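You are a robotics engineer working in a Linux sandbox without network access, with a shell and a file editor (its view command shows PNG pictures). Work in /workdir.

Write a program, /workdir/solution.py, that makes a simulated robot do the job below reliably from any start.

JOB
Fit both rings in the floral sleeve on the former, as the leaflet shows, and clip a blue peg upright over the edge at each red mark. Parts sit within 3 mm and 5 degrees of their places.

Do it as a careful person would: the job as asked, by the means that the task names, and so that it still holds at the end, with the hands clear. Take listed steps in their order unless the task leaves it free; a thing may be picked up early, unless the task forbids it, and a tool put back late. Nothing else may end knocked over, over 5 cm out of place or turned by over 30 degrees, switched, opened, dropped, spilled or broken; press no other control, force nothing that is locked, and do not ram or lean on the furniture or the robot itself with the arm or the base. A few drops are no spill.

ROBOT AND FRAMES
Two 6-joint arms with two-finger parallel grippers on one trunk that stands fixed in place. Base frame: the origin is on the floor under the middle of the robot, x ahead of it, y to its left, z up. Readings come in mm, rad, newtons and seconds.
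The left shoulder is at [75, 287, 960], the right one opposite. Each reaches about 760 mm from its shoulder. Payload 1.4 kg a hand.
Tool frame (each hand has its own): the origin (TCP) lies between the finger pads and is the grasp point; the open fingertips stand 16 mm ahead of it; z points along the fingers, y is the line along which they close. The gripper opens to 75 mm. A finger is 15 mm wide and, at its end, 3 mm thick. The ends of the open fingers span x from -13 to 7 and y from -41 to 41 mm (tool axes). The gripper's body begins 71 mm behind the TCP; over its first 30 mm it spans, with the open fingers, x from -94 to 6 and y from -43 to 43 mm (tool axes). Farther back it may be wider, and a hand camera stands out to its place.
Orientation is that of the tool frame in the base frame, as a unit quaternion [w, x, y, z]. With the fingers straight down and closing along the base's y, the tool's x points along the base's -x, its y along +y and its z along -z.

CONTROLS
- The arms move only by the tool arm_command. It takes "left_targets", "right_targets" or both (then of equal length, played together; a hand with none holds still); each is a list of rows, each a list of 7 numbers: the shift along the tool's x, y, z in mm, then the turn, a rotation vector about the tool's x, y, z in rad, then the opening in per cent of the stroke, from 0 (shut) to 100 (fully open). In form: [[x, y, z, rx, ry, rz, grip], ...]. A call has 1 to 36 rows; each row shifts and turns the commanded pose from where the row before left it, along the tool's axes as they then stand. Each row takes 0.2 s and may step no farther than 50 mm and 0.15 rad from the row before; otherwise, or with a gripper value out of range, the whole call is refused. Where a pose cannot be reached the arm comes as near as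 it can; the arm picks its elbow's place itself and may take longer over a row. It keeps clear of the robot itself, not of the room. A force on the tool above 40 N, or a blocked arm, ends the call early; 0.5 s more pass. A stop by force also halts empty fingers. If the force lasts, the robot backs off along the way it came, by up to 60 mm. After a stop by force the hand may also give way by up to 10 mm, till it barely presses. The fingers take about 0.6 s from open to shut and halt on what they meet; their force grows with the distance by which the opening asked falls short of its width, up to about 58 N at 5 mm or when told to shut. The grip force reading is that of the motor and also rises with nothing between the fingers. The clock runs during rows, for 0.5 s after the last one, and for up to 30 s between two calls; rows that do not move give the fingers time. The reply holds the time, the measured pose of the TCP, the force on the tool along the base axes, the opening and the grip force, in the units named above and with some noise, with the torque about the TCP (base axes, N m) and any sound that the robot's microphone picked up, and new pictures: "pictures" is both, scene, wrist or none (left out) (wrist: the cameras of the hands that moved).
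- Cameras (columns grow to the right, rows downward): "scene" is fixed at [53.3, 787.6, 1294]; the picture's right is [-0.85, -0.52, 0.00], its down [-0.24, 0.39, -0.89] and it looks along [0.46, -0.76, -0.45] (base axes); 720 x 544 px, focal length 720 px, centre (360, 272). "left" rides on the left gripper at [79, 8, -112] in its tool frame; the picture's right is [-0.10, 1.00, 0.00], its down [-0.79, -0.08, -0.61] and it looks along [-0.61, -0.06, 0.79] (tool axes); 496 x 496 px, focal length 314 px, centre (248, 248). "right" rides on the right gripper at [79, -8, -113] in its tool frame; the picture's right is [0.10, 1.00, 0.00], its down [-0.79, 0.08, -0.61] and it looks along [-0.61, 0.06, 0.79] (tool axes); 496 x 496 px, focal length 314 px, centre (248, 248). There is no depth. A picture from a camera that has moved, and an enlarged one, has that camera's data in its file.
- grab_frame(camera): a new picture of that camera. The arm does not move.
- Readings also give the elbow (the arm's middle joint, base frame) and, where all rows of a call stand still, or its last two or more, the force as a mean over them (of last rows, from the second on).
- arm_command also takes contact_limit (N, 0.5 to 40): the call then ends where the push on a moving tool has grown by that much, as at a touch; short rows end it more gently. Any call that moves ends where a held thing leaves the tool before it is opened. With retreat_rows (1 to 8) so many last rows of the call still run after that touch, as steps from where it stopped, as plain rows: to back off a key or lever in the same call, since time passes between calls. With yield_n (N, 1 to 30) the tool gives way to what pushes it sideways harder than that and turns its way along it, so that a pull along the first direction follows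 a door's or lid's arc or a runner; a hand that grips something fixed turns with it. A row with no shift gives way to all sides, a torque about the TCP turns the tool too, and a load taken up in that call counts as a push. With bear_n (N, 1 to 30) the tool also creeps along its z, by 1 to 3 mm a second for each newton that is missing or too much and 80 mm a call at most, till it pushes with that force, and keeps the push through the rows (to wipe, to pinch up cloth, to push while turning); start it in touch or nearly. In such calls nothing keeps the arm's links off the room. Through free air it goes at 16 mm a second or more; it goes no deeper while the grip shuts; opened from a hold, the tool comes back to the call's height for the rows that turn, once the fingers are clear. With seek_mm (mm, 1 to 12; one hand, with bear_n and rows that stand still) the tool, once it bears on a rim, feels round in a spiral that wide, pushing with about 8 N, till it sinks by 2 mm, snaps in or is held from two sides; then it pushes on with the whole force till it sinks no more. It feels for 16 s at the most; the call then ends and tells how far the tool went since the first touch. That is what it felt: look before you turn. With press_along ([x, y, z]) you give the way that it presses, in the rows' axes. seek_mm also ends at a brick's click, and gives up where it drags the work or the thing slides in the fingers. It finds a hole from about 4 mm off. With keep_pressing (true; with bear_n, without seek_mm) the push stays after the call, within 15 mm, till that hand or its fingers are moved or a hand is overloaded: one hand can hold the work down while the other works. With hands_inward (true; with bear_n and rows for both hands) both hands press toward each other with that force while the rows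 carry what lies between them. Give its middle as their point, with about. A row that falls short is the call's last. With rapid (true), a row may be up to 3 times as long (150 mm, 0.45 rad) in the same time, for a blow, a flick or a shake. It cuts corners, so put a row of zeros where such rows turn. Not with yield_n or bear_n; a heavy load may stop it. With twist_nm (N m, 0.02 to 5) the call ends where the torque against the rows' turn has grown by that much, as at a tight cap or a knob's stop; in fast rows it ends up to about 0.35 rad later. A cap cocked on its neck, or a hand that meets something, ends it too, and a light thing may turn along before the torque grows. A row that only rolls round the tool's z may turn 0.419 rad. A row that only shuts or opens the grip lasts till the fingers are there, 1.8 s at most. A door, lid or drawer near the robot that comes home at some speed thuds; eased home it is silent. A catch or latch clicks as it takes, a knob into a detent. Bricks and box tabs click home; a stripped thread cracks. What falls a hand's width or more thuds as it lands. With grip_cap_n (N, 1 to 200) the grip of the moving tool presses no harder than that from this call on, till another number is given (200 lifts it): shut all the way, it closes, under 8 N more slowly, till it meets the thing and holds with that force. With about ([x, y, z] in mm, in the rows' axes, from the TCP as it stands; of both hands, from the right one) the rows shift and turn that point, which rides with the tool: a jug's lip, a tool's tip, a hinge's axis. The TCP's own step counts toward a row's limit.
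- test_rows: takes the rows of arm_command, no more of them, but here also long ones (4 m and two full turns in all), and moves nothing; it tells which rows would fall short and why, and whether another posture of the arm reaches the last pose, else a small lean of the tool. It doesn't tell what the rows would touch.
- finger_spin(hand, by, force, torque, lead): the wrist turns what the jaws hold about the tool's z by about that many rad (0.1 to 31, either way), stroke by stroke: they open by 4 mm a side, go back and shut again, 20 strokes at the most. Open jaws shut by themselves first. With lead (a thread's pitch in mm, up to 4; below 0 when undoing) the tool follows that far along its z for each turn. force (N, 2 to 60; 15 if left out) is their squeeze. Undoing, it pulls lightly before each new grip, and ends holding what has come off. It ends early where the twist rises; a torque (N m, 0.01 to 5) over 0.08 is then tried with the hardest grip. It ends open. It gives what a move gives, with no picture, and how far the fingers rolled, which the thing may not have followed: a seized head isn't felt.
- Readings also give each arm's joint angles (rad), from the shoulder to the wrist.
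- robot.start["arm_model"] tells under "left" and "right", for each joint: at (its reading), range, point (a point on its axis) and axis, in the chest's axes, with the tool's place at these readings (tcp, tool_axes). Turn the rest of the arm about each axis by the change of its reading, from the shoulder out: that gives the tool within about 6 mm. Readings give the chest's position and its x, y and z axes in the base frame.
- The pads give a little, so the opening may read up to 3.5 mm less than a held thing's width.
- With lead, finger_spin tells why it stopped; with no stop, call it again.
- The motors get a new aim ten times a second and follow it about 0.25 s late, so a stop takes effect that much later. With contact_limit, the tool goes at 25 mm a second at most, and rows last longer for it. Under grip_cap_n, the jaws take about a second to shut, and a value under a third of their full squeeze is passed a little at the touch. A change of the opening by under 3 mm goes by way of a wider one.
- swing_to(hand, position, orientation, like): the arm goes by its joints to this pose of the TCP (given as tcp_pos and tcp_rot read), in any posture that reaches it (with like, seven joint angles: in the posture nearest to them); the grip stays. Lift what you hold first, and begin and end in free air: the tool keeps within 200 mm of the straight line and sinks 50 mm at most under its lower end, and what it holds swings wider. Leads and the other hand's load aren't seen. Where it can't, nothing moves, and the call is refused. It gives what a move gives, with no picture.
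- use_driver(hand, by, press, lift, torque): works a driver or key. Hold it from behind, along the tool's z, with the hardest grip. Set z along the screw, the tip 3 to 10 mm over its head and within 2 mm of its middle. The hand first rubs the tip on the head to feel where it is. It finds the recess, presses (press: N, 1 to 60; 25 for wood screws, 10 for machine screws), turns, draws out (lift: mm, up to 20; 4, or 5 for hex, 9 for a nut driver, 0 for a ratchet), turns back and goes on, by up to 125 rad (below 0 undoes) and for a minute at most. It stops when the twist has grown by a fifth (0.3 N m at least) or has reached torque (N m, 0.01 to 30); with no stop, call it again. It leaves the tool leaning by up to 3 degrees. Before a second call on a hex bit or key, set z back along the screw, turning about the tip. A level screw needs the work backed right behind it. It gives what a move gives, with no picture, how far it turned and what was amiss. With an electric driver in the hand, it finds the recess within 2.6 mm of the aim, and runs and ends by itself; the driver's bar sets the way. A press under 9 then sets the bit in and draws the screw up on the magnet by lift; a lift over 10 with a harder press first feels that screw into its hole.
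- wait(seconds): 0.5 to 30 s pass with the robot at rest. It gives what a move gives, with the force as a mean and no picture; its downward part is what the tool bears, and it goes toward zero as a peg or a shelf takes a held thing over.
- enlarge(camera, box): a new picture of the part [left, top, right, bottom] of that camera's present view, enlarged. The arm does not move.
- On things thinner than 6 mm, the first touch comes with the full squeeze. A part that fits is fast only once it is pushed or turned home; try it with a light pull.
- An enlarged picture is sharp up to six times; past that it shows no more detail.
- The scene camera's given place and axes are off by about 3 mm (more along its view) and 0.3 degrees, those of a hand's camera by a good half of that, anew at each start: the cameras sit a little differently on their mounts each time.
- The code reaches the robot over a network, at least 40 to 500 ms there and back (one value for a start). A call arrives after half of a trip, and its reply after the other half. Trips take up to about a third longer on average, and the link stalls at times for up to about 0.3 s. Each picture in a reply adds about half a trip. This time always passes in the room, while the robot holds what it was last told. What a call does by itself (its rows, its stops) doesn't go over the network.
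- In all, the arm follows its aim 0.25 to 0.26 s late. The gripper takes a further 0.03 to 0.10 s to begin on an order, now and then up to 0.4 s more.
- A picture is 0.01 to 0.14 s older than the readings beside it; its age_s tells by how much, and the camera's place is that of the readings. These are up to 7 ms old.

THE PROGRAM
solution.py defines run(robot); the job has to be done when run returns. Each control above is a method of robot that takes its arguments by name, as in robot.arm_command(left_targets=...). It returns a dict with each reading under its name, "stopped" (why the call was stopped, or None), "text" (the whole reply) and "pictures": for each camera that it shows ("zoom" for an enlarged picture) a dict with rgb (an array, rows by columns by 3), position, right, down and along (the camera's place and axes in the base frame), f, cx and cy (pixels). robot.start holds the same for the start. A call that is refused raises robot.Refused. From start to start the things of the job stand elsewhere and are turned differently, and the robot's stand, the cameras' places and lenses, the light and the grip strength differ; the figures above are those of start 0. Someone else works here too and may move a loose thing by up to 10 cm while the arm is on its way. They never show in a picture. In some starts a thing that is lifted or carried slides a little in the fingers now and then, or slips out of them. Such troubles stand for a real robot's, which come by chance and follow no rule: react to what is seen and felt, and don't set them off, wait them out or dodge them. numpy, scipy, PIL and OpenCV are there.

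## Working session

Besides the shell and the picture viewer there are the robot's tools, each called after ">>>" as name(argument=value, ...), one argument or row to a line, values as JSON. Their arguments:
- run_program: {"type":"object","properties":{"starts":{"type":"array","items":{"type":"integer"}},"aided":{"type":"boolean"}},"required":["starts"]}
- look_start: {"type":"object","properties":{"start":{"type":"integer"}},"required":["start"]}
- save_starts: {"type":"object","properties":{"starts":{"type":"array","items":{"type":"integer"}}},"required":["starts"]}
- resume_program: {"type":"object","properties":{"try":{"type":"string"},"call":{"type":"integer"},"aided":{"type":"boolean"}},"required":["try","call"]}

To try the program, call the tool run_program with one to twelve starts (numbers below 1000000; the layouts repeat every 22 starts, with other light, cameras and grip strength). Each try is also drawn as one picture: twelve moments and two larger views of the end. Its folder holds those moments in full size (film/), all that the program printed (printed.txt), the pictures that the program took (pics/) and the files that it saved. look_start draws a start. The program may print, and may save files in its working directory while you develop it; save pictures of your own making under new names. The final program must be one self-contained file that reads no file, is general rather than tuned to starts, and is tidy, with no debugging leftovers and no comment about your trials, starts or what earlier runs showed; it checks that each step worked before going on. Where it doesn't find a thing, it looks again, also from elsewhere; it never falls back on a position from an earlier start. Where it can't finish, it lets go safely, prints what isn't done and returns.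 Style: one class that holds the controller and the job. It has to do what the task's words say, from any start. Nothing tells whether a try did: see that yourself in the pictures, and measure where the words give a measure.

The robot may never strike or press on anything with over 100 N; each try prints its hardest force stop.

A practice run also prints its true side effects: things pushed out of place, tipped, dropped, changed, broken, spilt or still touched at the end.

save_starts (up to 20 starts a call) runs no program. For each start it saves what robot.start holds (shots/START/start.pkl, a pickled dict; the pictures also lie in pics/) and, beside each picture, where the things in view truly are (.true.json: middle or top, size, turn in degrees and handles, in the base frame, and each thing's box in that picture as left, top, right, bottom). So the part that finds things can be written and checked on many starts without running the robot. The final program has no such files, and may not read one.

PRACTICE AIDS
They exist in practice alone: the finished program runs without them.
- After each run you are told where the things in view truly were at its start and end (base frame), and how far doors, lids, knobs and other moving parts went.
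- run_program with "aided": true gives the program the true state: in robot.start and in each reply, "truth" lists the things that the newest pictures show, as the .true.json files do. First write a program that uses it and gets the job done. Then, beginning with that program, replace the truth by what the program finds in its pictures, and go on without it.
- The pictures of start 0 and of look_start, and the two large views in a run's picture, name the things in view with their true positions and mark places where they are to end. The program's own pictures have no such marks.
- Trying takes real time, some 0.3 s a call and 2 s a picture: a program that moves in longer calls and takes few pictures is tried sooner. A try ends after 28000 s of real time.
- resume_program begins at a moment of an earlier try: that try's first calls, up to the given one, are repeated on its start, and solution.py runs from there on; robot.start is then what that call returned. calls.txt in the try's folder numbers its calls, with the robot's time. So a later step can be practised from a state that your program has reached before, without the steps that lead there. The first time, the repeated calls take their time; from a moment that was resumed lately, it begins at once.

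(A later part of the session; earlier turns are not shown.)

```bash
cd /workdir && cat pegs.py
```

```text
    # ------------------------------------------------------------ turning the former

    def stand_by(self, hand):
        """Puts a hand where it is out of the other's way and its camera sees the top of the former."""
        aside, distance = (-25, 440) if hand == 'left' else (45, 500)
        goal = self.vantage(hand, Z * 110, aside * DEG, distance, 33 * DEG)
        if np.linalg.norm(goal[:3, 3] - self.tool(hand)[:3, 3]) > 40:
            self.travel(hand, goal)

    def post_tilt(self, hand, *angles):
        return self.best_tilt(hand, lambda tilt: [raised(post_pinch(a, tilt), 10) for a in angles], 42, 70)

    def turn_former(self, hand, post, goal):
        """Turns the former by one of its posts, till that post stands at the goal's bearing."""
        self.stand_by(other(hand))
        if self.turning:
            self.find_turn(other(hand))
        for _ in range(3):
            begin = yaw_of(self.world['former'].pose) + post * 120 * DEG
            angle = wrap(goal - begin)
            if abs(angle) < 5 * DEG:
                return
            tilt = self.post_tilt(hand, begin, goal).tilt
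            self.debug('turn', hand, post, begin / DEG, goal / DEG, tilt / DEG)

            def grasp(turned=0.0):
                return self.world['former'].pose @ post_pinch(post * 120 * DEG + turned, tilt)

            self.arms[hand].grip = 100 * 33 / STROKE
            self.travel(hand, self.lifted(hand, grasp(), 28))
            self.look(hand)
            axes = turn(Z * begin)
            if not self.settle(hand, self.hover(hand, grasp(), 23), spread([3, 2, 5], 1.3), CORNER, axes):
                raise Trouble('the fingers do not line up with the post')
            self.sink(hand, raised(grasp(), 0.5), CORNER)
            if not self.settle(hand, raised(grasp(), 0.5), spread([3, 2.5, 2], 2.2), CORNER, axes, tries=3):
                raise Trouble('the fingers do not get down beside the post')
            arc = np.linspace(0, angle + 2.5 * DEG * np.sign(angle), int(abs(angle) / (6.5 * DEG)) + 2)
            way_points = self.straight(hand, self.tool(hand), *[raised(grasp(turned), -3) for turned in arc[1:]])
            self.set_grip(hand, 0)
            self.check_grip(hand, 'post', POST_WIDTH - 2.5, POST_WIDTH + 2.5)
            self.turning = angle
            self.follow(hand, way_points, 42, pause=1, opening=33)
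            self.rise(hand, 30)
            self.find_turn(other(hand))
        raise Trouble('the former does not turn')

    def find_turn(self, hand):
        """Measures how far the former has turned, and checks that all on it has come along."""
        parts = ('former', 'sleeve', 'spoked')
        before = {name: self.world[name] for name in (*parts, *self.clipped.values())}

        def suppose(angle, unsure):
            motion = about(before['former'].pose[:3, 3], Z * angle)
            for name, item in before.items():
                more = doubt([1.2, 1.2, 0], [0, 0, unsure * (name != 'sleeve')])
                self.world[name] = moved(item, motion @ item.pose, item.doubt + more)

        view, best = self.snap(hand, Z * 100, 270), None
        for angle in np.linspace(self.turning, 0, int(abs(self.turning) / (12 * DEG)) + 2):
            suppose(angle, 3.5)
            trial = self.match(hand, view, self.camera(hand), {name: self.world[name] for name in ('board', *parts)})
            self.debug_look(hand, view, trial)
            if best is None or trial.score > best.score:
                best = trial
            if found(trial.things['former'], 0.8) and found(trial.things['spoked'], 0.8):
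                break
        suppose(wrap(yaw_of(best.things['former'].pose) - yaw_of(before['former'].pose)), 1.5)
        self.turning = 0
        self.look(hand, view=view)
        self.debug('turned', 'former', self.world['former'].pose[:3, 3], yaw_of(self.world['former'].pose) / DEG, yaw_of(self.world['spoked'].pose) / DEG)
        self.check_seats()

    def check_seats(self):
        """Stops the work where the spoked ring or the sleeve has left its seat."""
        for name in ('spoked', 'sleeve'):
            if not self.in_place(name, 9, 6) and self.world[name].seen > 100:
                raise Trouble(f'the {NAMES[name]} has left its seat')

    # ------------------------------------------------------------ the pegs

    def peg_place(self, mark, lean=PEG_CLIPPED / 2):
        """The pose of a peg whose jaws close evenly on the ring and the sleeve at that mark.

        At the usual lean its outer half stands upright against the sleeve. Pegs creep upward while the shade
        is handled, so the place lies the lower the more pegs are still to come.
        """
        ring, sleeve = self.world['spoked'].pose, self.world['sleeve'].pose
        angle = yaw_of(ring) + MARKS[mark]
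        rim = apply(sleeve, SLEEVE * spoke(angle - yaw_of(sleeve)) + Z * SLEEVE_HEIGHT)
        wall = min((rim - ring[:3, 3]) @ spoke(angle), SLEEVE)
        pivot = ring[:3, 3] * [1, 1, 0] + ((wall + RING - WIRE) / 2 + PEG_RISE * lean) * spoke(angle)
        height = (RIM + rim[2]) / 2 + PEG_RISE - PEG_CREEP * (len(MARKS) - len(self.clipped))
        return pose(pivot + Z * height, turn(Z * angle) @ turn(Y * lean))

    def peg_aim(self, mark):
        """Where a peg is let go: it leans out a little as it bites."""
        return raised(self.peg_place(mark, 4 * DEG), 0.2)

    def peg_tilt(self, hand, angle):
        """The tilt with which that hand best clips a peg on at that bearing."""
        place = pose(SLEEVE * spoke(angle) + Z * (RIM + PEG_RISE + 22), turn(Z * angle) @ turn(Y * PEG_ON_RAIL / 2))
        rack = [racked_peg(2) @ pose(yaw=10 * DEG)] if hand == 'left' else []
        return self.best_tilt(hand, lambda tilt: [p @ peg_pinch(-np.pi / 2, tilt) for p in [place] + rack], 36, 72)

    def straddle_peg(self, hand, peg, hold):
        """Looks at a standing peg, and brings the open fingers down beside its handles."""
        self.arms[hand].grip = 100 * 32 / STROKE
        grasp = self.world[peg].pose @ hold
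        hover = next((z for z in (22, 34, 46) if self.clearance(hand, raised(grasp, z), 32, peg) > 10), 58)
        self.travel(hand, self.lifted(hand, grasp, hover))
        for unsure in (doubt([0.3, 0.6, 1.2], 0.5), doubt([1, 6, 3], [5, 2, 2])):
            self.world[peg].doubt = self.world[peg].doubt + unsure
            self.look(hand)
            if found(self.world[peg], 0.45, 15):
                break
        else:
            raise Trouble('a peg is not in its place')
        rest = self.world[peg].pose
        self.go(hand, raised(rest @ hold, 14), raised(rest @ hold, 1), pace=12)
        self.settle(hand, rest @ hold, spread([2, 1.5, 1.3], 1.5), CORNER, rest[:3, :3])

    def lift_peg(self, hand, peg, hold, height):
        """Pinches a standing peg's handles, which opens its jaws, and lifts it by that height."""
        self.straddle_peg(hand, peg, hold)
        tool = self.tool(hand)
        self.rise(hand, height, shut=True)
        self.check_grip(hand, peg, 3, 10)
        held = inv(tool) @ self.world[peg].pose
        held = about(CORNER, np.cross(held[:3, 0], Y * np.sign(held[1, 0]))) @ held
        held[1, 3] = 0
        self.hold(hand, peg, thing(peg_solids(PEG_OPEN), held), doubt(0.25, 0.2), doubt([3.5, 0.3, 3.5], [1, 6, 1]), tool)

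    def release_peg(self, hand):
        """Lets the held peg's jaws close on the edge, and lifts the fingers clear."""
        peg = self.arms[hand].held
        self.let_go(hand, 28)
        self.world[peg] = thing(peg_solids(PEG_CLIPPED), self.world[peg].pose,
                                doubt([1.2, 1.2, 1.8], 2.5), doubt([0.2, 0.2, 0.3], 0.25))
        self.rise(hand, 24)

    def rail_hold(self, hand, peg, place, tilt):
        """A pinch at that tilt on the peg, were it standing at that place on the rail, or None."""
        for askew, spare, room in ((5, 20, 8), (10, 8, 1)):
            hold = peg_pinch((askew - 90) * DEG, tilt)
            if self.reach(hand, place @ hold, raised(place @ hold, 26)) > spare and self.clearance(hand, place @ hold, 32, peg) > room:
                return hold

    def slide_peg(self, hand, peg, tilt):
        """Slides a peg along the rail to where the fingers can take it at that tilt."""
        start = self.world[peg].pose
        places = (pose([PEG_SLOTS[0][0], y, PEG_SLOTS[0][2]], racked_peg(0)[:3, :3])
                  for y in np.arange(RAIL_END, start[1, 3], 15.0)[::-1])
        places = [place for place in places if self.rail_hold(hand, peg, place, tilt) is not None][:3]
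        if not places:
            raise Trouble('a peg cannot be taken from the rail')
        holds = [peg_pinch(heading * DEG, lean * DEG) for heading in (-85, 85) for lean in (40, 30, 20, 10)]
        hold = max(holds, key=lambda h: min(30, self.reach(hand, raised(start @ h, 22), places[-1] @ h)))
        self.debug('slide', peg, start[1, 3], places[-1][1, 3], bearing(hold[:3, 2]) / DEG, np.arccos(-hold[2, 2]) / DEG)
        self.straddle_peg(hand, peg, hold)
        held = inv(self.tool(hand)) @ self.world[peg].pose
        self.go(hand, raised(self.tool(hand), 2), raised(places[-1] @ inv(held), 1), pace=25, shut=True, pause=2, opening=28)
        place = pose([places[-1][0, 3], *(self.tool(hand) @ held)[1:3, 3]], places[-1][:3, :3])
        self.debug('slid to', place[:3, 3] - places[-1][:3, 3])
        self.world[peg] = moved(self.world[peg], place, doubt([0.3, 2.5, 2], [3, 0.5, 0.5]))
        self.rise(hand, 24)

    def fetch_peg(self, hand, tilt):
        """Takes a peg off the rail: the left hand from the left end of the row, the right from the right end."""
        if not self.racked:
            raise Trouble('no peg is left on the rail')
        peg = (max if hand == 'left' else min)(self.racked, key=lambda name: self.world[name].pose[1, 3])
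        if self.rail_hold(hand, peg, self.world[peg].pose, tilt) is None:
            self.slide_peg(hand, peg, tilt)
        hold = self.rail_hold(hand, peg, self.world[peg].pose, tilt)
        if hold is None:
            raise Trouble('a peg cannot be taken from the rail')
        self.debug('fetch', hand, peg, tilt / DEG, bearing(hold[:3, 2]) / DEG)
        self.lift_peg(hand, peg, hold, 26)
        self.racked.remove(peg)

    def peg_stage(self, hand, mark, height=0):
        """The tool's pose with the held peg where it is let go, or hovering so high over that."""
        goal = self.peg_aim(mark) @ inv(self.arms[hand].load.pose)
        return self.hover(hand, goal, height) if height else goal

    def bring_peg(self, hand, mark, height=22):
        """Carries the held peg to a mark, and watches and corrects it till its open jaws stand just over the edge."""
        arm = self.arms[hand]
        jaws, within = pose(-Z * 30), spread([1.2, 1.7, 4], [1.8, 1.8, 3])
        middle = self.peg_place(mark)[:3, 3] * [0.5, 0.5, 0.9]
        self.travel(hand, self.lifted(hand, self.peg_stage(hand, mark), 34))
        self.unsure_hold(hand, 1.5, 2.0)
        self.watch(hand, middle, 200)
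        self.go(hand, self.peg_stage(hand, mark, height), pace=8)
        for attempt in range(7):
            self.settle(hand, self.peg_stage(hand, mark, height), 0.8 * within, (arm.load.pose @ jaws)[:3, 3],
                        self.peg_aim(mark)[:3, :3], tries=4)
            self.watch(hand, middle, 200, own=attempt % 2 == 0)
            error = offset(inv(self.peg_stage(hand, mark, height) @ arm.load.pose) @ self.carried(hand).pose @ jaws, jaws)
            self.debug('peg error', height, error[:3], error[3:] / DEG)
            if (np.abs(error) < within * (1 + attempt / 8)).all():
                return
        raise Trouble('a peg does not line up')

    def seat_peg(self, hand, mark, lined_up):
        """Lowers the held peg's open jaws astride the edge; where they end amiss, lifts them a little and does it anew."""
        point, axes = apply(self.arms[hand].load.pose, -Z * 8), self.peg_aim(mark)[:3, :3]
        for attempt in range(5):
            if attempt:
                self.go(hand, self.peg_stage(hand, mark, 8), pace=8)
            if attempt or not lined_up:
                self.settle(hand, self.peg_stage(hand, mark, 8), spread([2.2, 1.5, 5], [1.8, 2.5, 3.5]), point, axes, tries=2)
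            error = self.sink(hand, self.peg_stage(hand, mark), point) @ axes
            if abs(error[0]) < 3 and np.hypot(*error[1:]) < 1.9 + 0.25 * attempt:
                return
        raise Trouble('a peg does not get down over the edge')

    def peg_sits(self, mark, shift=2.4, lean=4.0):
        """Whether the peg at that mark was last seen upright at its place."""
        peg = self.world[self.clipped[mark]]
        error = offset(inv(self.peg_place(mark)) @ peg.pose, np.eye(4))
        self.debug('peg placed', mark, error[:3], error[3:] / DEG, peg.seen, peg.share)
        return np.linalg.norm(error[:3]) < shift and np.linalg.norm(error[3:5]) < lean * DEG

    def clip_peg(self, hand, mark):
        """Clips a peg from the rail over the edge at a mark, and sets it right where it is not."""
        arm = self.arms[hand]
        tilt = self.peg_tilt(hand, yaw_of(self.peg_place(mark))).tilt
        self.stand_by(other(hand))
        for _ in range(3):
            new = mark not in self.clipped
            if new:
                if arm.held is None:
                    self.fetch_peg(hand, tilt)
                self.bring_peg(hand, mark)
            else:
                self.lift_peg(hand, self.clipped[mark], peg_pinch(-np.pi / 2, tilt), 8)
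                del self.clipped[mark]
            self.seat_peg(hand, mark, lined_up=new)
            peg = self.clipped[mark] = arm.held
            self.release_peg(hand)
            self.look(other(hand), Z * 105, 270)
            seen = found(self.world[peg], 0.55)
            self.look(hand)
            self.check_seats()
            if not seen and not found(self.world[peg], 0.55):
                raise Trouble('a peg did not stay on the edge')
            if self.peg_sits(mark):
                return

    def plan_pegs(self):
        """The bearings at which the right and the left hand stop turning each post, and the hand for the peg before it."""
        def post(hand, angle):
            return self.post_tilt(hand, angle).cost

        def peg(hand, angle):
            return self.peg_tilt(hand, angle).cost

        def strain(*costs):
            return max(costs) + 0.1 * sum(costs)

        last = min(np.array([120, 125]) * DEG, key=lambda a: 8 * (a > 121 * DEG) + strain(
            post('left', a), post('right', a + 120 * DEG), peg('right', a + 20 * DEG), min(peg(h, a - 20 * DEG) for h in HANDS)))
        half = min(np.arange(160, 201, 10) * DEG, key=lambda a: strain(post('left', a), post('right', a), peg('right', a - 60 * DEG)))
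        return half, last, min(HANDS, key=lambda hand: peg(hand, last - 20 * DEG))

    # ------------------------------------------------------------ the job

    def steps(self):
        """The leaflet's steps. The former is turned to bring each mark within reach, and ends as it stood."""
        for step in (self.survey, self.fit_plain_ring, self.fit_sleeve, self.fit_spoked_ring):
            yield step,
        half, last, hand = self.plan_pegs()
        self.debug('plan', half / DEG, last / DEG, hand)
        for post in (2, 0, 1):
            yield self.turn_former, 'right', post, half
            yield self.clip_peg, 'right', (3 * post - 2) % 9
            yield self.turn_former, 'left', post, last
            yield self.clip_peg, hand, (3 * post - 1) % 9
            yield self.clip_peg, 'right', 3 * post

    def recover(self):
        """After a step has failed: finds out what the hands still hold, and lifts them clear."""
        for hand, arm in self.arms.items():
            if arm.held is not None and self.width(hand) < 0.45 * arm.held_width:
                self.debug('LOST', hand, arm.held, self.carried(hand).pose[:3, 3])
                name = arm.held
                self.let_go(hand, 20)
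                self.racked.discard(name)
                if name not in NAMES:
                    del self.world[name]
            elif arm.held is None and arm.grip == 0:
                self.set_grip(hand, min(self.width(hand) + 14, STROKE))
            if arm.sightings and self.clearance(hand, self.tool(hand), self.width(hand)) < 25:
                self.rise(hand, 20)
                self.go(hand, self.lifted(hand, self.tool(hand), 35), pace=20)

    def attempt(self, step, *arguments):
        """Does a step; where it fails, recovers and does it anew."""
        for tries_left in (3, 2, 1, 0):
            try:
                return step(*arguments)
            except (Trouble, self.robot.Refused) as trouble:
                print(f'{step.__name__}: {trouble}')
                self.debug('TROUBLE', trouble)
                self.recover()
                if not tries_left:
                    raise

    def withdraw(self):
        """Puts back whatever a hand still holds, and takes the hands away from the work."""
        for hand, arm in self.arms.items():
            if arm.held is not None:
                self.travel(hand, self.lifted(hand, arm.origin, 40))
                self.settle(hand, raised(arm.origin, 30), spread([1.5, 1.5, 4], 1.5), CORNER)
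                self.descend(hand, arm.origin, spread(2, 2), np.eye(3))
                self.let_go(hand, arm.held_width + 14)
                self.rise(hand, 30)
            if arm.sightings:
                self.stand_by(hand)

    def undone(self):
        """What is not done, after a last look with both cameras."""
        if 'spoked' in self.fitted:
            for hand in HANDS:
                self.look(hand, Z * 105, 270)
            self.fitted -= {name for name in ('sleeve', 'spoked') if not self.in_place(name, 3, 5)}
        amiss = [f'the {NAMES[name]} is not in its place' for name in HOME if name not in self.fitted]
        amiss += [f'the peg at mark {mark + 1} sits amiss' for mark in self.clipped if not self.peg_sits(mark, 3, 5)]
        return amiss + [f'mark {mark + 1} has no peg' for mark in range(9) if mark not in self.clipped]

    def run(self):
        try:
            for step in self.steps():
                self.debug_step(step)
                self.attempt(*step)
        except (Trouble, self.robot.Refused):
            print('The job is given up.')
        try:
            self.attempt(self.withdraw)
        except (Trouble, self.robot.Refused):
            print('The hands could not be withdrawn.')
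        amiss = self.undone()
        print('Not done: ' + '; '.join(amiss) + '.' if amiss else 'Done.')
```

```bash
cd /workdir && cat core.py
```

```text
from kit import *

HANDS = ('left', 'right')
STROKE = 75.0
STILL = [0.0] * 6
FRICTION = np.array([3.4, 17, 8, 9.5, 5, 5.3]) * 1e-3    # how far each joint trails its command, rad
SOFT_STEP = np.array([2, 1.5, 6, 9, 2.5, 2]) * 1e-3      # a joint trails less in steps smaller than this, rad
PLAY = np.array([4, 1, 1, 1, 2, 2]) * 1e-3               # half the play between motor and link, rad
LOST = np.array([2.6, 0, 0, 0, 0, 0]) * 1e-3             # how much of that a link is first taken to lag by, rad
RUN_UP = 0.016                                           # a turn in which the shoulder is sure to break loose, rad
BOARD_HEIGHT = 750.0                                     # a first guess at a table top; the pictures correct it
NAMES = {'plain': 'plain ring', 'sleeve': 'sleeve', 'spoked': 'spoked ring', 'post': 'post'}


class Trouble(Exception):
    """A step did not work."""


def other(hand):
    return HANDS[hand == 'left']


def found(item, share=0.7, count=25):
    return item.seen >= count and item.share >= share


class Job:
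    def __init__(self, robot):
        self.robot = robot
        self.readings = dict(robot.start)
        self.board = np.eye(4)
        self.world = {}
        self.racked, self.clipped, self.fitted = set(range(9)), {}, set()
        self.turning = 0                       # a turn of the former that has not been measured yet
        self.rested = True                     # whether the readings are those of arms that have come to rest
        self.arms = {}
        for hand in HANDS:
            chain = calibrate_chain(make_chain(robot.start, hand))
            self.arms[hand] = Rec(chain=chain, q=chain.at, aim=chain.at, commanded=chain.tool, sag=np.zeros(6),
                                  play=np.zeros(6), travel=np.zeros(6), overshoot=1.0, grip=100.0,
                                  sightings=[], bodies={}, held=None, load=None, lens=make_view(robot.start['pictures'][hand]))
        self.note(robot.start)
        for arm in self.arms.values():
            arm.mount = inv(forward(arm.chain, arm.q)[0]) @ arm.lens.pose

    # ------------------------------------------------------------ readings and their errors

    def note(self, reply):
        """Takes in a reply; the joint readings are sharpened with the tool's finer position."""
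        self.readings.update(reply)
        for hand, arm in self.arms.items():
            q = np.array(self.readings[hand + '_joint angles'])[JOINTS]
            w, x, y, z = self.readings[hand + '_tcp_rot']
            read = pose(self.readings[hand + '_tcp_pos'], Rotation.from_quat([x, y, z, w]).as_matrix())
            tool, jacobian = forward(arm.chain, q)
            weight = 1 / spread(0.12, 0.05)
            a = jacobian * weight[:, None]
            q = q + np.linalg.solve(a.T @ a + np.eye(6) / 0.5e-3 ** 2, a.T @ (offset(read, tool) * weight))
            change = q - arm.q
            arm.play = np.clip(arm.play + change / PLAY, -1, 1)
            arm.travel = arm.travel + np.where(np.abs(change) > 0.8e-3, np.abs(change), 0)
            arm.q = q
        return reply

    def width(self, hand):
        return self.readings[hand + '_grip_width']

    def posture(self, hand, q, play=None):
        """The tool's pose as read (board frame), and the terms in which the reading's error is modelled."""
        arm = self.arms[hand]
        play = arm.play if play is None else play
        tool, jacobian = forward(arm.chain, q - LOST * play)
        base = carry(tool[:3, 3] - arm.chain.points[0])
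        own = np.kron(np.eye(2), tool[:3, :3])
        load = (carry(tool[:3, :3] @ [-44, 0, -120]) @ jacobian)[2] / 500
        terms = np.c_[jacobian * 2.5 * DEG, base * spread(15, 2), own * spread(3, 1), jacobian * load * DEG,
                      jacobian * (q - arm.chain.at) * 0.7 * DEG, jacobian * (PLAY - LOST) * play]
        to_board = np.kron(np.eye(2), self.board[:3, :3].T)
        return Rec(q=q, pose=inv(self.board) @ tool, terms=to_board @ terms, jacobian=to_board @ jacobian,
                   travel=arm.travel + np.abs(q - arm.q))

    @staticmethod
    def stacked(postures):
        return Rec(**{key: np.array([vars(p)[key] for p in postures]) for key in ('q', 'terms', 'jacobian', 'travel')})

    @staticmethod
    def kinship(a, b):
        """Covariance of the reading errors between two stacks of postures."""
        near = np.exp(-0.5 * ((a.q[:, None] - b.q) ** 2).sum(2) / 0.6 ** 2)
        recent = np.exp(-np.abs(a.travel[:, None] - b.travel) / 0.02) * (0.3 * PLAY) ** 2
        out = (a.jacobian[:, None] * recent[:, :, None]) @ b.jacobian.transpose(0, 2, 1)
        out = (out + near[:, :, None, None] * doubt(1.5, 0.3)).transpose(0, 2, 1, 3).reshape(6 * len(a.q), -1)
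        return out + a.terms.reshape(len(out), -1) @ b.terms.reshape(6 * len(b.q), -1).T

    def learn(self, hand, tool, point, unsure, beyond=np.zeros(6)):
        """Adds a sighting of where the tool truly is; its covariance and a further step are given about that point.

        Earlier sightings from nearby that it plainly contradicts are dropped.
        """
        arm = self.arms[hand]
        here = self.posture(hand, arm.q)
        lever = carry(tool[:3, 3] - point)
        here.error, here.doubt = offset(tool, here.pose) + lever @ beyond, lever @ unsure @ lever.T + doubt(0.1, 0.03)
        surprise = here.error - offset(self.tool(hand), here.pose)
        if surprise @ np.linalg.solve(self.tool_doubt(hand, tool[:3, 3]) + here.doubt, surprise) > 60:
            self.debug('SURPRISE', hand, surprise[:3], surprise[3:] / DEG)
            arm.sightings = [s for s in arm.sightings if np.linalg.norm(s.q - arm.q) > 0.4]
        if len(arm.sightings) >= 40:
            qs = np.array([s.q for s in arm.sightings] + [arm.q])
            gaps = np.linalg.norm(qs[:, None] - qs, axis=2) + np.tril(np.full((len(qs),) * 2, 99.0))
            del arm.sightings[gaps.min(1)[:-4].argmin()]
        arm.sightings.append(here)
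        arm.stack = self.stacked(arm.sightings)
        arm.precision = np.linalg.inv(self.kinship(arm.stack, arm.stack) + block_diag(*[s.doubt for s in arm.sightings]))
        arm.weights = arm.precision @ np.concatenate([s.error for s in arm.sightings])

    def truly(self, hand, here):
        arm = self.arms[hand]
        return nudge(here.pose, self.kinship(self.stacked([here]), arm.stack) @ arm.weights) if arm.sightings else here.pose

    def tool(self, hand):
        """The tool's true pose in the board's frame."""
        return self.truly(hand, self.posture(hand, self.arms[hand].q))

    def tool_doubt(self, hand, point):
        """The covariance of the tool's pose, about that point."""
        arm = self.arms[hand]
        here = self.posture(hand, arm.q)
        unsure = self.kinship(self.stacked([here]), self.stacked([here]))
        if arm.sightings:
            link = self.kinship(self.stacked([here]), arm.stack)
            unsure = unsure - link @ arm.precision @ link.T
        lever = carry(point - self.truly(hand, here)[:3, 3])
        return lever @ unsure @ lever.T

    def solve(self, hand, goal, rounds=2):
        """Joint readings at which the tool truly stands at the goal, with the reach and joint room to spare."""
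        chain = self.arms[hand].chain
        read = goal
        for _ in range(rounds):
            here = self.posture(hand, inverse(chain, self.board @ read)[0], np.zeros(6))
            read = goal @ inv(self.truly(hand, here)) @ here.pose
        return inverse(chain, self.board @ read)

    # ------------------------------------------------------------ planning

    def shoulder(self, hand):
        return apply(inv(self.board), self.arms[hand].chain.points[0])

    def reach(self, hand, *goals):
        """The reach that the arm has to spare at the hardest of the goals; a near joint limit counts too."""
        return min(min(spare, 200 * room) for _, spare, room in (self.solve(hand, goal, 1) for goal in goals))

    def best_tilt(self, hand, goals, low, high):
        """The tilt (from low to high degrees) that suits the goals which a function of it gives, with its cost."""
        options = []
        for tilt in np.arange(low, high + 0.1, 2.0):
            spare = self.reach(hand, *goals(tilt * DEG))
            cost = tilt + 2 * max(tilt - 62, 0) + 2 * max(26 - spare, 0) + 1000 * (spare < 6)
            options.append(Rec(tilt=tilt * DEG, cost=cost))
            if spare > 26:
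                break
        return min(options, key=lambda option: option.cost)

    def lifted(self, hand, goal, height):
        """The goal raised by that height; drawn in and turned to point away from the shoulder if the arm needs it."""
        back = unit((self.shoulder(hand) - goal[:3, 3]) * [1, 1, 0])
        swing = np.clip(wrap(bearing(-back) + np.pi / 2 - bearing(goal[:3, 1])), *np.array([-0.4, 0.4]) * height * DEG)
        options = []
        for ease in np.linspace(0, 1, 9):
            option = pose(goal[:3, 3] + height * (Z + ease * back), turn(Z * ease * swing) @ goal[:3, :3])
            options.append((self.reach(hand, option), option))
            if options[-1][0] > 18:
                break
        return max(options, key=lambda option: option[0])[1]

    def leaned(self, hand, goal, pivot, spare=20.0):
        """The goal, with the fingers tipped up about the pivot till the arm has that reach to spare.

        An arm that is nearly stretched out sways for seconds after a move.
        """
        options = []
        for extra in np.arange(0, 20, 1.0) * DEG:
            option = about(pivot, -goal[:3, 1] * extra) @ goal
            options.append((self.reach(hand, option), option))
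            if options[-1][0] > spare:
                break
        return max(options, key=lambda option: option[0])[1]

    def clearance(self, hand, tool, width, *touched):
        """How near the hand and its load come there to the table and to what they are not meant to touch."""
        arm, width = self.arms[hand], round(width)
        if width not in arm.bodies:
            arm.bodies[width] = thing(hand_body(width, arm.mount), np.eye(4))
        riding = [moved(item, tool @ item.pose) for item in (arm.bodies[width], arm.load) if item]
        return min([apply(a.pose, a.cloud)[:, 2].min() + 12 for a in riding]
                   + [gap(a, b) for a in riding for name, b in self.world.items() if name not in touched])

    def vantage(self, hand, target, aside=0.0, distance=330.0, dip=40 * DEG):
        """A pose from which the hand's camera sees the target below its fingers, as near to that as the arm allows."""
        for ease, stretch in product(np.linspace(0, 1, 11), (80, -100)):
            heading, slope = bearing(target - self.shoulder(hand)) + aside * (1 - ease / 2), dip * (1 - ease / 2)
            axes = tool_axes(heading, 70 * DEG - slope)
            eye = target + (distance + stretch * ease) * (np.sin(slope) * Z - np.cos(slope) * spoke(heading))
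            goal = pose(eye - axes @ self.arms[hand].mount[:3, 3], axes)
            if self.reach(hand, goal) > 20:
                return goal
        raise Trouble('there is no place to look from')

    # ------------------------------------------------------------ moving

    def send(self, hand, rows):
        arm = self.arms[hand]
        for first in range(0, len(rows), 36):
            reply = self.note(self.robot.arm_command(**{hand + '_targets': rows[first:first + 36]}))
            self.rested = False
            self.debug_send(hand, len(rows))
            if reply['stopped']:
                self.debug('STOP', reply['text'])
                arm.commanded, arm.aim = forward(arm.chain, arm.q)[0], arm.q
                self.swing(hand, arm.q)
                raise Trouble(f'the {hand} arm was stopped: {reply["stopped"]}')

    def play(self, hand, aims, shut=False, pause=0, opening=None):
        """Commands these joint angles in turn, with a row or more for each.

        In the same call the fingers may shut first, and open so wide after a pause of so many rows.
        """
        arm = self.arms[hand]
        aims, rows = list(aims), []
        if shut:
            arm.grip = 0
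            rows.append(STILL + [0])
        while aims:
            step = inv(arm.commanded) @ forward(arm.chain, aims[0])[0]
            shift, spin = step[:3, 3].round(1), rotvec(step[:3, :3]).round(3)    # the robot rounds finer rows
            if np.linalg.norm(shift) > 49 or np.linalg.norm(spin) > 0.148:
                aims.insert(0, (arm.aim + aims[0]) / 2)
            else:
                rows.append([*shift.tolist(), *spin.tolist(), arm.grip])
                arm.commanded, arm.aim = arm.commanded @ pose(shift, turn(spin)), aims.pop(0)
        rows += [STILL + [arm.grip]] * pause
        if opening is not None:
            rows.append(STILL + [100 * opening / STROKE])
        self.send(hand, rows)
        arm.grip = rows[-1][-1]

    def swing(self, hand, q):
        """Goes to these joint angles by swing_to, which also fixes what the arm is commanded to."""
        arm = self.arms[hand]
        goal = forward(arm.chain, q)[0]
        x, y, z, w = Rotation.from_matrix(goal[:3, :3]).as_quat()
        self.note(self.robot.swing_to(hand=hand, position=goal[:3, 3].tolist(), orientation=[w, x, y, z],
                                      like=np.insert(q, 2, 0.0).tolist()))
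        arm.commanded, arm.aim, self.rested = goal, q, False

    def follow(self, hand, way_points, pace, **fingers):
        """Runs through joint way points, leading each joint by its friction; pace is mm a row."""
        arm = self.arms[hand]
        self.debug_go(hand, way_points)
        last, steps = arm.q, []
        for q in way_points:
            count = int(np.linalg.norm((forward(arm.chain, q)[1] @ (q - last))[:3]) / pace * 0.9) + 1
            steps += list(np.linspace(last, q, count + 1)[1:])
            last = q
        lead = arm.sag + FRICTION * np.tanh(np.diff([arm.q] + steps, axis=0) / SOFT_STEP)
        self.play(hand, np.clip(steps + lead, *arm.chain.limits.T), **fingers)

    def straight(self, hand, last, *goals):
        """Joint way points along straight lines from a pose through the goals."""
        way_points = []
        for goal in goals:
            step = offset(goal, last)
            count = int(max(np.linalg.norm(step[:3]) / 42, np.linalg.norm(step[3:]) / 0.125)) + 1
            way_points += [self.solve(hand, nudge(last, step * (k + 1) / count))[0] for k in range(count)]
            last = goal
        return way_points

    def go(self, hand, *goals, pace=42.0, **fingers):
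        """Moves along straight lines through the goals."""
        self.follow(hand, self.straight(hand, self.tool(hand), *goals), pace, **fingers)

    def travel(self, hand, goal):
        """Goes up, across and down to the goal, so high that the hand and its load clear everything."""
        start, width = self.tool(hand), self.arms[hand].grip * STROKE / 100
        for height in np.arange(min(start[2, 3], goal[2, 3]), 460, 20):
            up, down = (self.lifted(hand, end, max(height - end[2, 3], 0)) for end in (start, goal))
            step = offset(down, up)
            count = int(np.linalg.norm(step[:3]) / 30 + np.linalg.norm(step[3:]) / 0.3) + 2
            across = np.linspace(self.solve(hand, up)[0], self.solve(hand, down)[0], count)
            if all(self.clearance(hand, self.truly(hand, self.posture(hand, q)), width) > 15 for q in across):
                way_points = self.straight(hand, start, up) + list(across[1:]) + self.straight(hand, down, goal)
                return self.follow(hand, way_points, 45.0)
        raise Trouble('there is no free way')

    def rise(self, hand, height, pace=12.0, **fingers):
        """Moves straight up or down with the three joints that work in the arm's upright plane."""
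        arm = self.arms[hand]
        tool = self.tool(hand)
        goal = raised(tool, height)
        if height > 0:
            goal = self.leaned(hand, goal, apply(goal, CORNER), min(self.reach(hand, tool) - 1, 12))
        steps = np.linspace(0, offset(goal, tool), int(abs(height) / pace) + 2)
        qs = np.array([self.solve(hand, nudge(tool, step))[0] for step in steps])
        self.follow(hand, arm.q + (qs[1:] - qs[0]) * [0, 1, 1, 1, 0, 0], pace, **fingers)

    def hover(self, hand, goal, height):
        """The pose at that height over the goal from which the tool sinks onto it with its shoulder running."""
        above = raised(goal, height)
        outward = unit((goal[:3, 3] - self.shoulder(hand)) * [1, 1, 0])
        low, high, farther = (self.solve(hand, place, 1)[0][1] for place in (goal, above, pose(outward) @ above))
        return pose(outward * np.clip((low + RUN_UP - high) / (farther - high), -3, 3)) @ above

    def sink(self, hand, goal, point):
        """Lowers a point of the tool from its hover to its goal in one move, and returns how far off it ends.

        A joint that sticks spoils the height, so the shoulder is always made to run too.
        """
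        arm = self.arms[hand]
        q, play = arm.q - [0, RUN_UP, 0, 0, 0, 0], np.r_[arm.play[0], -1, 1, -1, arm.play[4:]]
        aim, weight = raised(goal, arm.overshoot), 1 / spread([1, 1, 0.1], 1)
        for _ in range(3):
            here = self.posture(hand, q, play)
            tool = self.truly(hand, here)
            rates = (carry(tool[:3, :3] @ point) @ here.jacobian)[:, 2:4] * weight[:, None]
            q[2:4] += np.linalg.lstsq(rates, offset(aim @ pose(point), tool @ pose(point)) * weight, rcond=None)[0]
        arm.sag[1:4] = 0
        self.follow(hand, [q], pace=4.5, pause=2)
        self.debug_sunk(hand, goal, point)
        error = apply(self.tool(hand), point) - apply(goal, point)
        arm.overshoot = np.clip(arm.overshoot - 0.35 * np.clip(error[2], -3, 3), -3, 4)
        return error

    def settle(self, hand, goal, within, point=(0, 0, 0), axes=np.eye(3), tries=5):
        """Brings a point of the tool to its goal by small moves; within is a spread along the axes.

        The shoulder's lift is the roughest joint, so it is left still where the others can do the work.
        Returns whether the point has come near its goal.
        """
        arm = self.arms[hand]
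        scale, sag = np.kron(np.eye(2), axes.T) / within[:, None], arm.sag

        def error_after(change):
            tool = self.truly(hand, self.posture(hand, arm.q + change, np.clip(arm.play + change / PLAY, -1, 1)))
            return scale @ offset(goal @ pose(point), tool @ pose(point))

        for attempt in range(tries + 1):
            change = np.zeros(6)
            error = error_after(change)
            if np.abs(error).max() < 1 or attempt == tries:
                self.debug_settled(hand, attempt, error * within)
                near = np.abs(error).max() < 1.5
                arm.sag = arm.sag if near else sag
                return near
            rates = scale @ carry(self.tool(hand)[:3, :3] @ point) @ self.posture(hand, arm.q).jacobian
            options = []
            for lift in (0, 1):
                a = rates * [1, lift, 1, 1, 1, 1]
                gain = np.linalg.solve(a.T @ a + np.eye(6) / 0.1 ** 2, a.T)
                options.append((((error - a @ gain @ error) ** 2).sum() + 0.3 * ((a[:, 1] * 3e-3) ** 2).sum(), gain))
            gain = min(options, key=lambda option: option[0])[1]
            for _ in range(6):
                change = change + 0.8 * gain @ error_after(change)
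            aim = arm.q + change
            self.follow(hand, [aim], pace=8.0)
            arm.sag = np.clip(arm.sag + 0.3 * np.clip(aim - arm.q, -0.01, 0.01), -0.03, 0.03)
            self.debug_settle(hand, error, change, change + arm.q - aim)

    def set_grip(self, hand, width):
        arm = self.arms[hand]
        arm.grip = 100 * width / STROKE
        self.send(hand, [STILL + [arm.grip]])

    # ------------------------------------------------------------ looking

    def snap(self, hand, point=None, size=None):
        """A new picture of that hand's camera; with a point, enlarged to show that size around it."""
        if not self.rested:
            self.note(self.robot.wait(seconds=0.5))
            self.rested = True
        if point is None:
            return make_view(self.note(self.robot.grab_frame(camera=hand))['pictures'][hand])
        arm = self.arms[hand]
        camera = self.tool(hand) @ arm.mount
        half = np.clip(arm.lens.f * size / 2 / apply(inv(camera), point)[2], arm.lens.size.min() / 12, arm.lens.size.min() / 2)
        middle = np.clip(project(arm.lens, camera, point), half, arm.lens.size - half)
        box = [int(n) for n in np.r_[middle - half, middle + half]]
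        return make_view(self.note(self.robot.enlarge(camera=hand, box=box))['pictures']['zoom'])

    def camera(self, hand):
        """That hand's camera as expected, with what rides in front of it."""
        arm = self.arms[hand]
        place = self.tool(hand) @ arm.mount
        screens = [thing(hand_solids(self.width(hand)), np.eye(4))] + [arm.load] * (arm.held is not None)
        return Rec(pose=place, doubt=self.tool_doubt(hand, place[:3, 3]) + doubt(0.5, 0.15),
                   screens=[reframed(s, inv(arm.mount)) for s in screens])

    def carried(self, hand):
        """What that hand holds, in the board's frame."""
        return reframed(self.arms[hand].load, self.tool(hand))

    def match(self, hand, view, camera, things):
        """Fits the named things to a picture; the other things only hide."""
        screens = [item for name, item in self.world.items() if name not in things]
        screens.append(thing(hand_solids(self.width(other(hand)) + 2), self.tool(other(hand))))
        if self.arms[other(hand)].held is not None and 'load' not in things:
            screens.append(self.carried(other(hand)))
        result = fit(view, camera, list(things.values()), screens)
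        result.things = dict(zip(things, result.things))
        return result

    def look(self, hand, point=None, size=None, view=None):
        """Takes a picture and learns from it where the hands, the things and what is held truly are."""
        arm = self.arms[hand]
        view, expected, result = view or self.snap(hand, point, size), self.camera(hand), None
        for stray, slack in ((1, 1), (9, 50)):
            camera = moved(expected, expected.pose, expected.doubt * stray)
            things = {name: moved(item, item.pose, item.doubt + item.slack * slack) for name, item in self.world.items()}
            trial = self.match(hand, view, camera, things)
            self.debug_look(hand, view, trial)
            if result is None or trial.score > result.score + 0.08:
                result, prior = trial, camera
                self.debug_wide(stray > 1)
            if result.score > 0.6:
                break
        result.view, result.good = view, result.score > 0.42
        if result.good:
            self.learn(hand, result.camera.pose @ inv(arm.mount), result.camera.pose[:3, 3], *evidence(prior, result.camera))
        for name, item in result.things.items():
            if result.good and found(item, 0.55):
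                self.world[name] = item
            else:
                self.world[name].seen, self.world[name].share = item.seen, item.share * result.good
        result.camera.doubt = np.zeros((6, 6))
        result.camera.screens = result.camera.screens[:1]
        for holder in HANDS:
            if self.arms[holder].held is not None and (result.good or holder == hand):
                self.track(holder, hand, result)
        return result

    def track(self, holder, hand, result):
        """Finds what a hand holds in a picture, and shares out the news between the hand's pose and its hold."""
        arm = self.arms[holder]
        load = self.carried(holder)
        place, stray = self.tool(hand) @ arm.mount, 0
        if holder != hand:
            place, stray = result.camera.pose, self.tool_doubt(holder, load.pose[:3, 3]) + doubt(0.2, 0.1)
        # A thing's size in the picture tells little of how far off it is.
        sight = np.r_[load.pose[:3, 3] - place[:3, 3], 0, 0, 0] * 0.4 / load.radius
        camera, seen = moved(result.camera, place, np.outer(sight, sight)), None
        slid = reframed(moved(arm.load, arm.load.pose, arm.load.slide), self.tool(holder)).doubt
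        for slack in (load.slack, load.slack + slid):
            expected = moved(load, load.pose, load.doubt + slack + stray)
            trial = self.match(hand, result.view, camera, {'load': expected})
            if seen is None or trial.score > best.score + 0.08 and trial.things['load'].share > 0.75:
                self.debug_slid(seen is not None)
                best, seen, prior = trial, trial.things['load'], expected
            if seen.share > 0.7:
                break
        self.debug_look(hand, result.view, best, load)
        if found(seen, 0.55, 15):
            if holder != hand:
                hold, (unsure, beyond) = prior.doubt - stray, evidence(prior, seen)
                self.learn(holder, seen.pose @ inv(arm.load.pose), seen.pose[:3, 3], unsure + hold, beyond)
                gain = hold @ np.linalg.inv(prior.doubt)
                seen.doubt = hold - gain @ (prior.doubt - seen.doubt) @ gain.T
            arm.load = reframed(seen, inv(self.tool(holder)))
        arm.load.seen, arm.load.share = seen.seen, seen.share

    def calibrate_camera(self, hand, view):
        """Finds where the camera sits on its mount from the open fingers in its picture."""
        arm = self.arms[hand]
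        camera = Rec(pose=arm.mount, doubt=doubt(2.5, 0), screens=[])
        result = fit(view, camera, [thing(finger_contours(self.width(hand)), np.eye(4))])
        self.debug('mount', hand, result.camera.pose[:3, 3], arm.mount[:3, 3], result.score)
        if found(result.things[0]):
            arm.mount = result.camera.pose
        return found(result.things[0])
```

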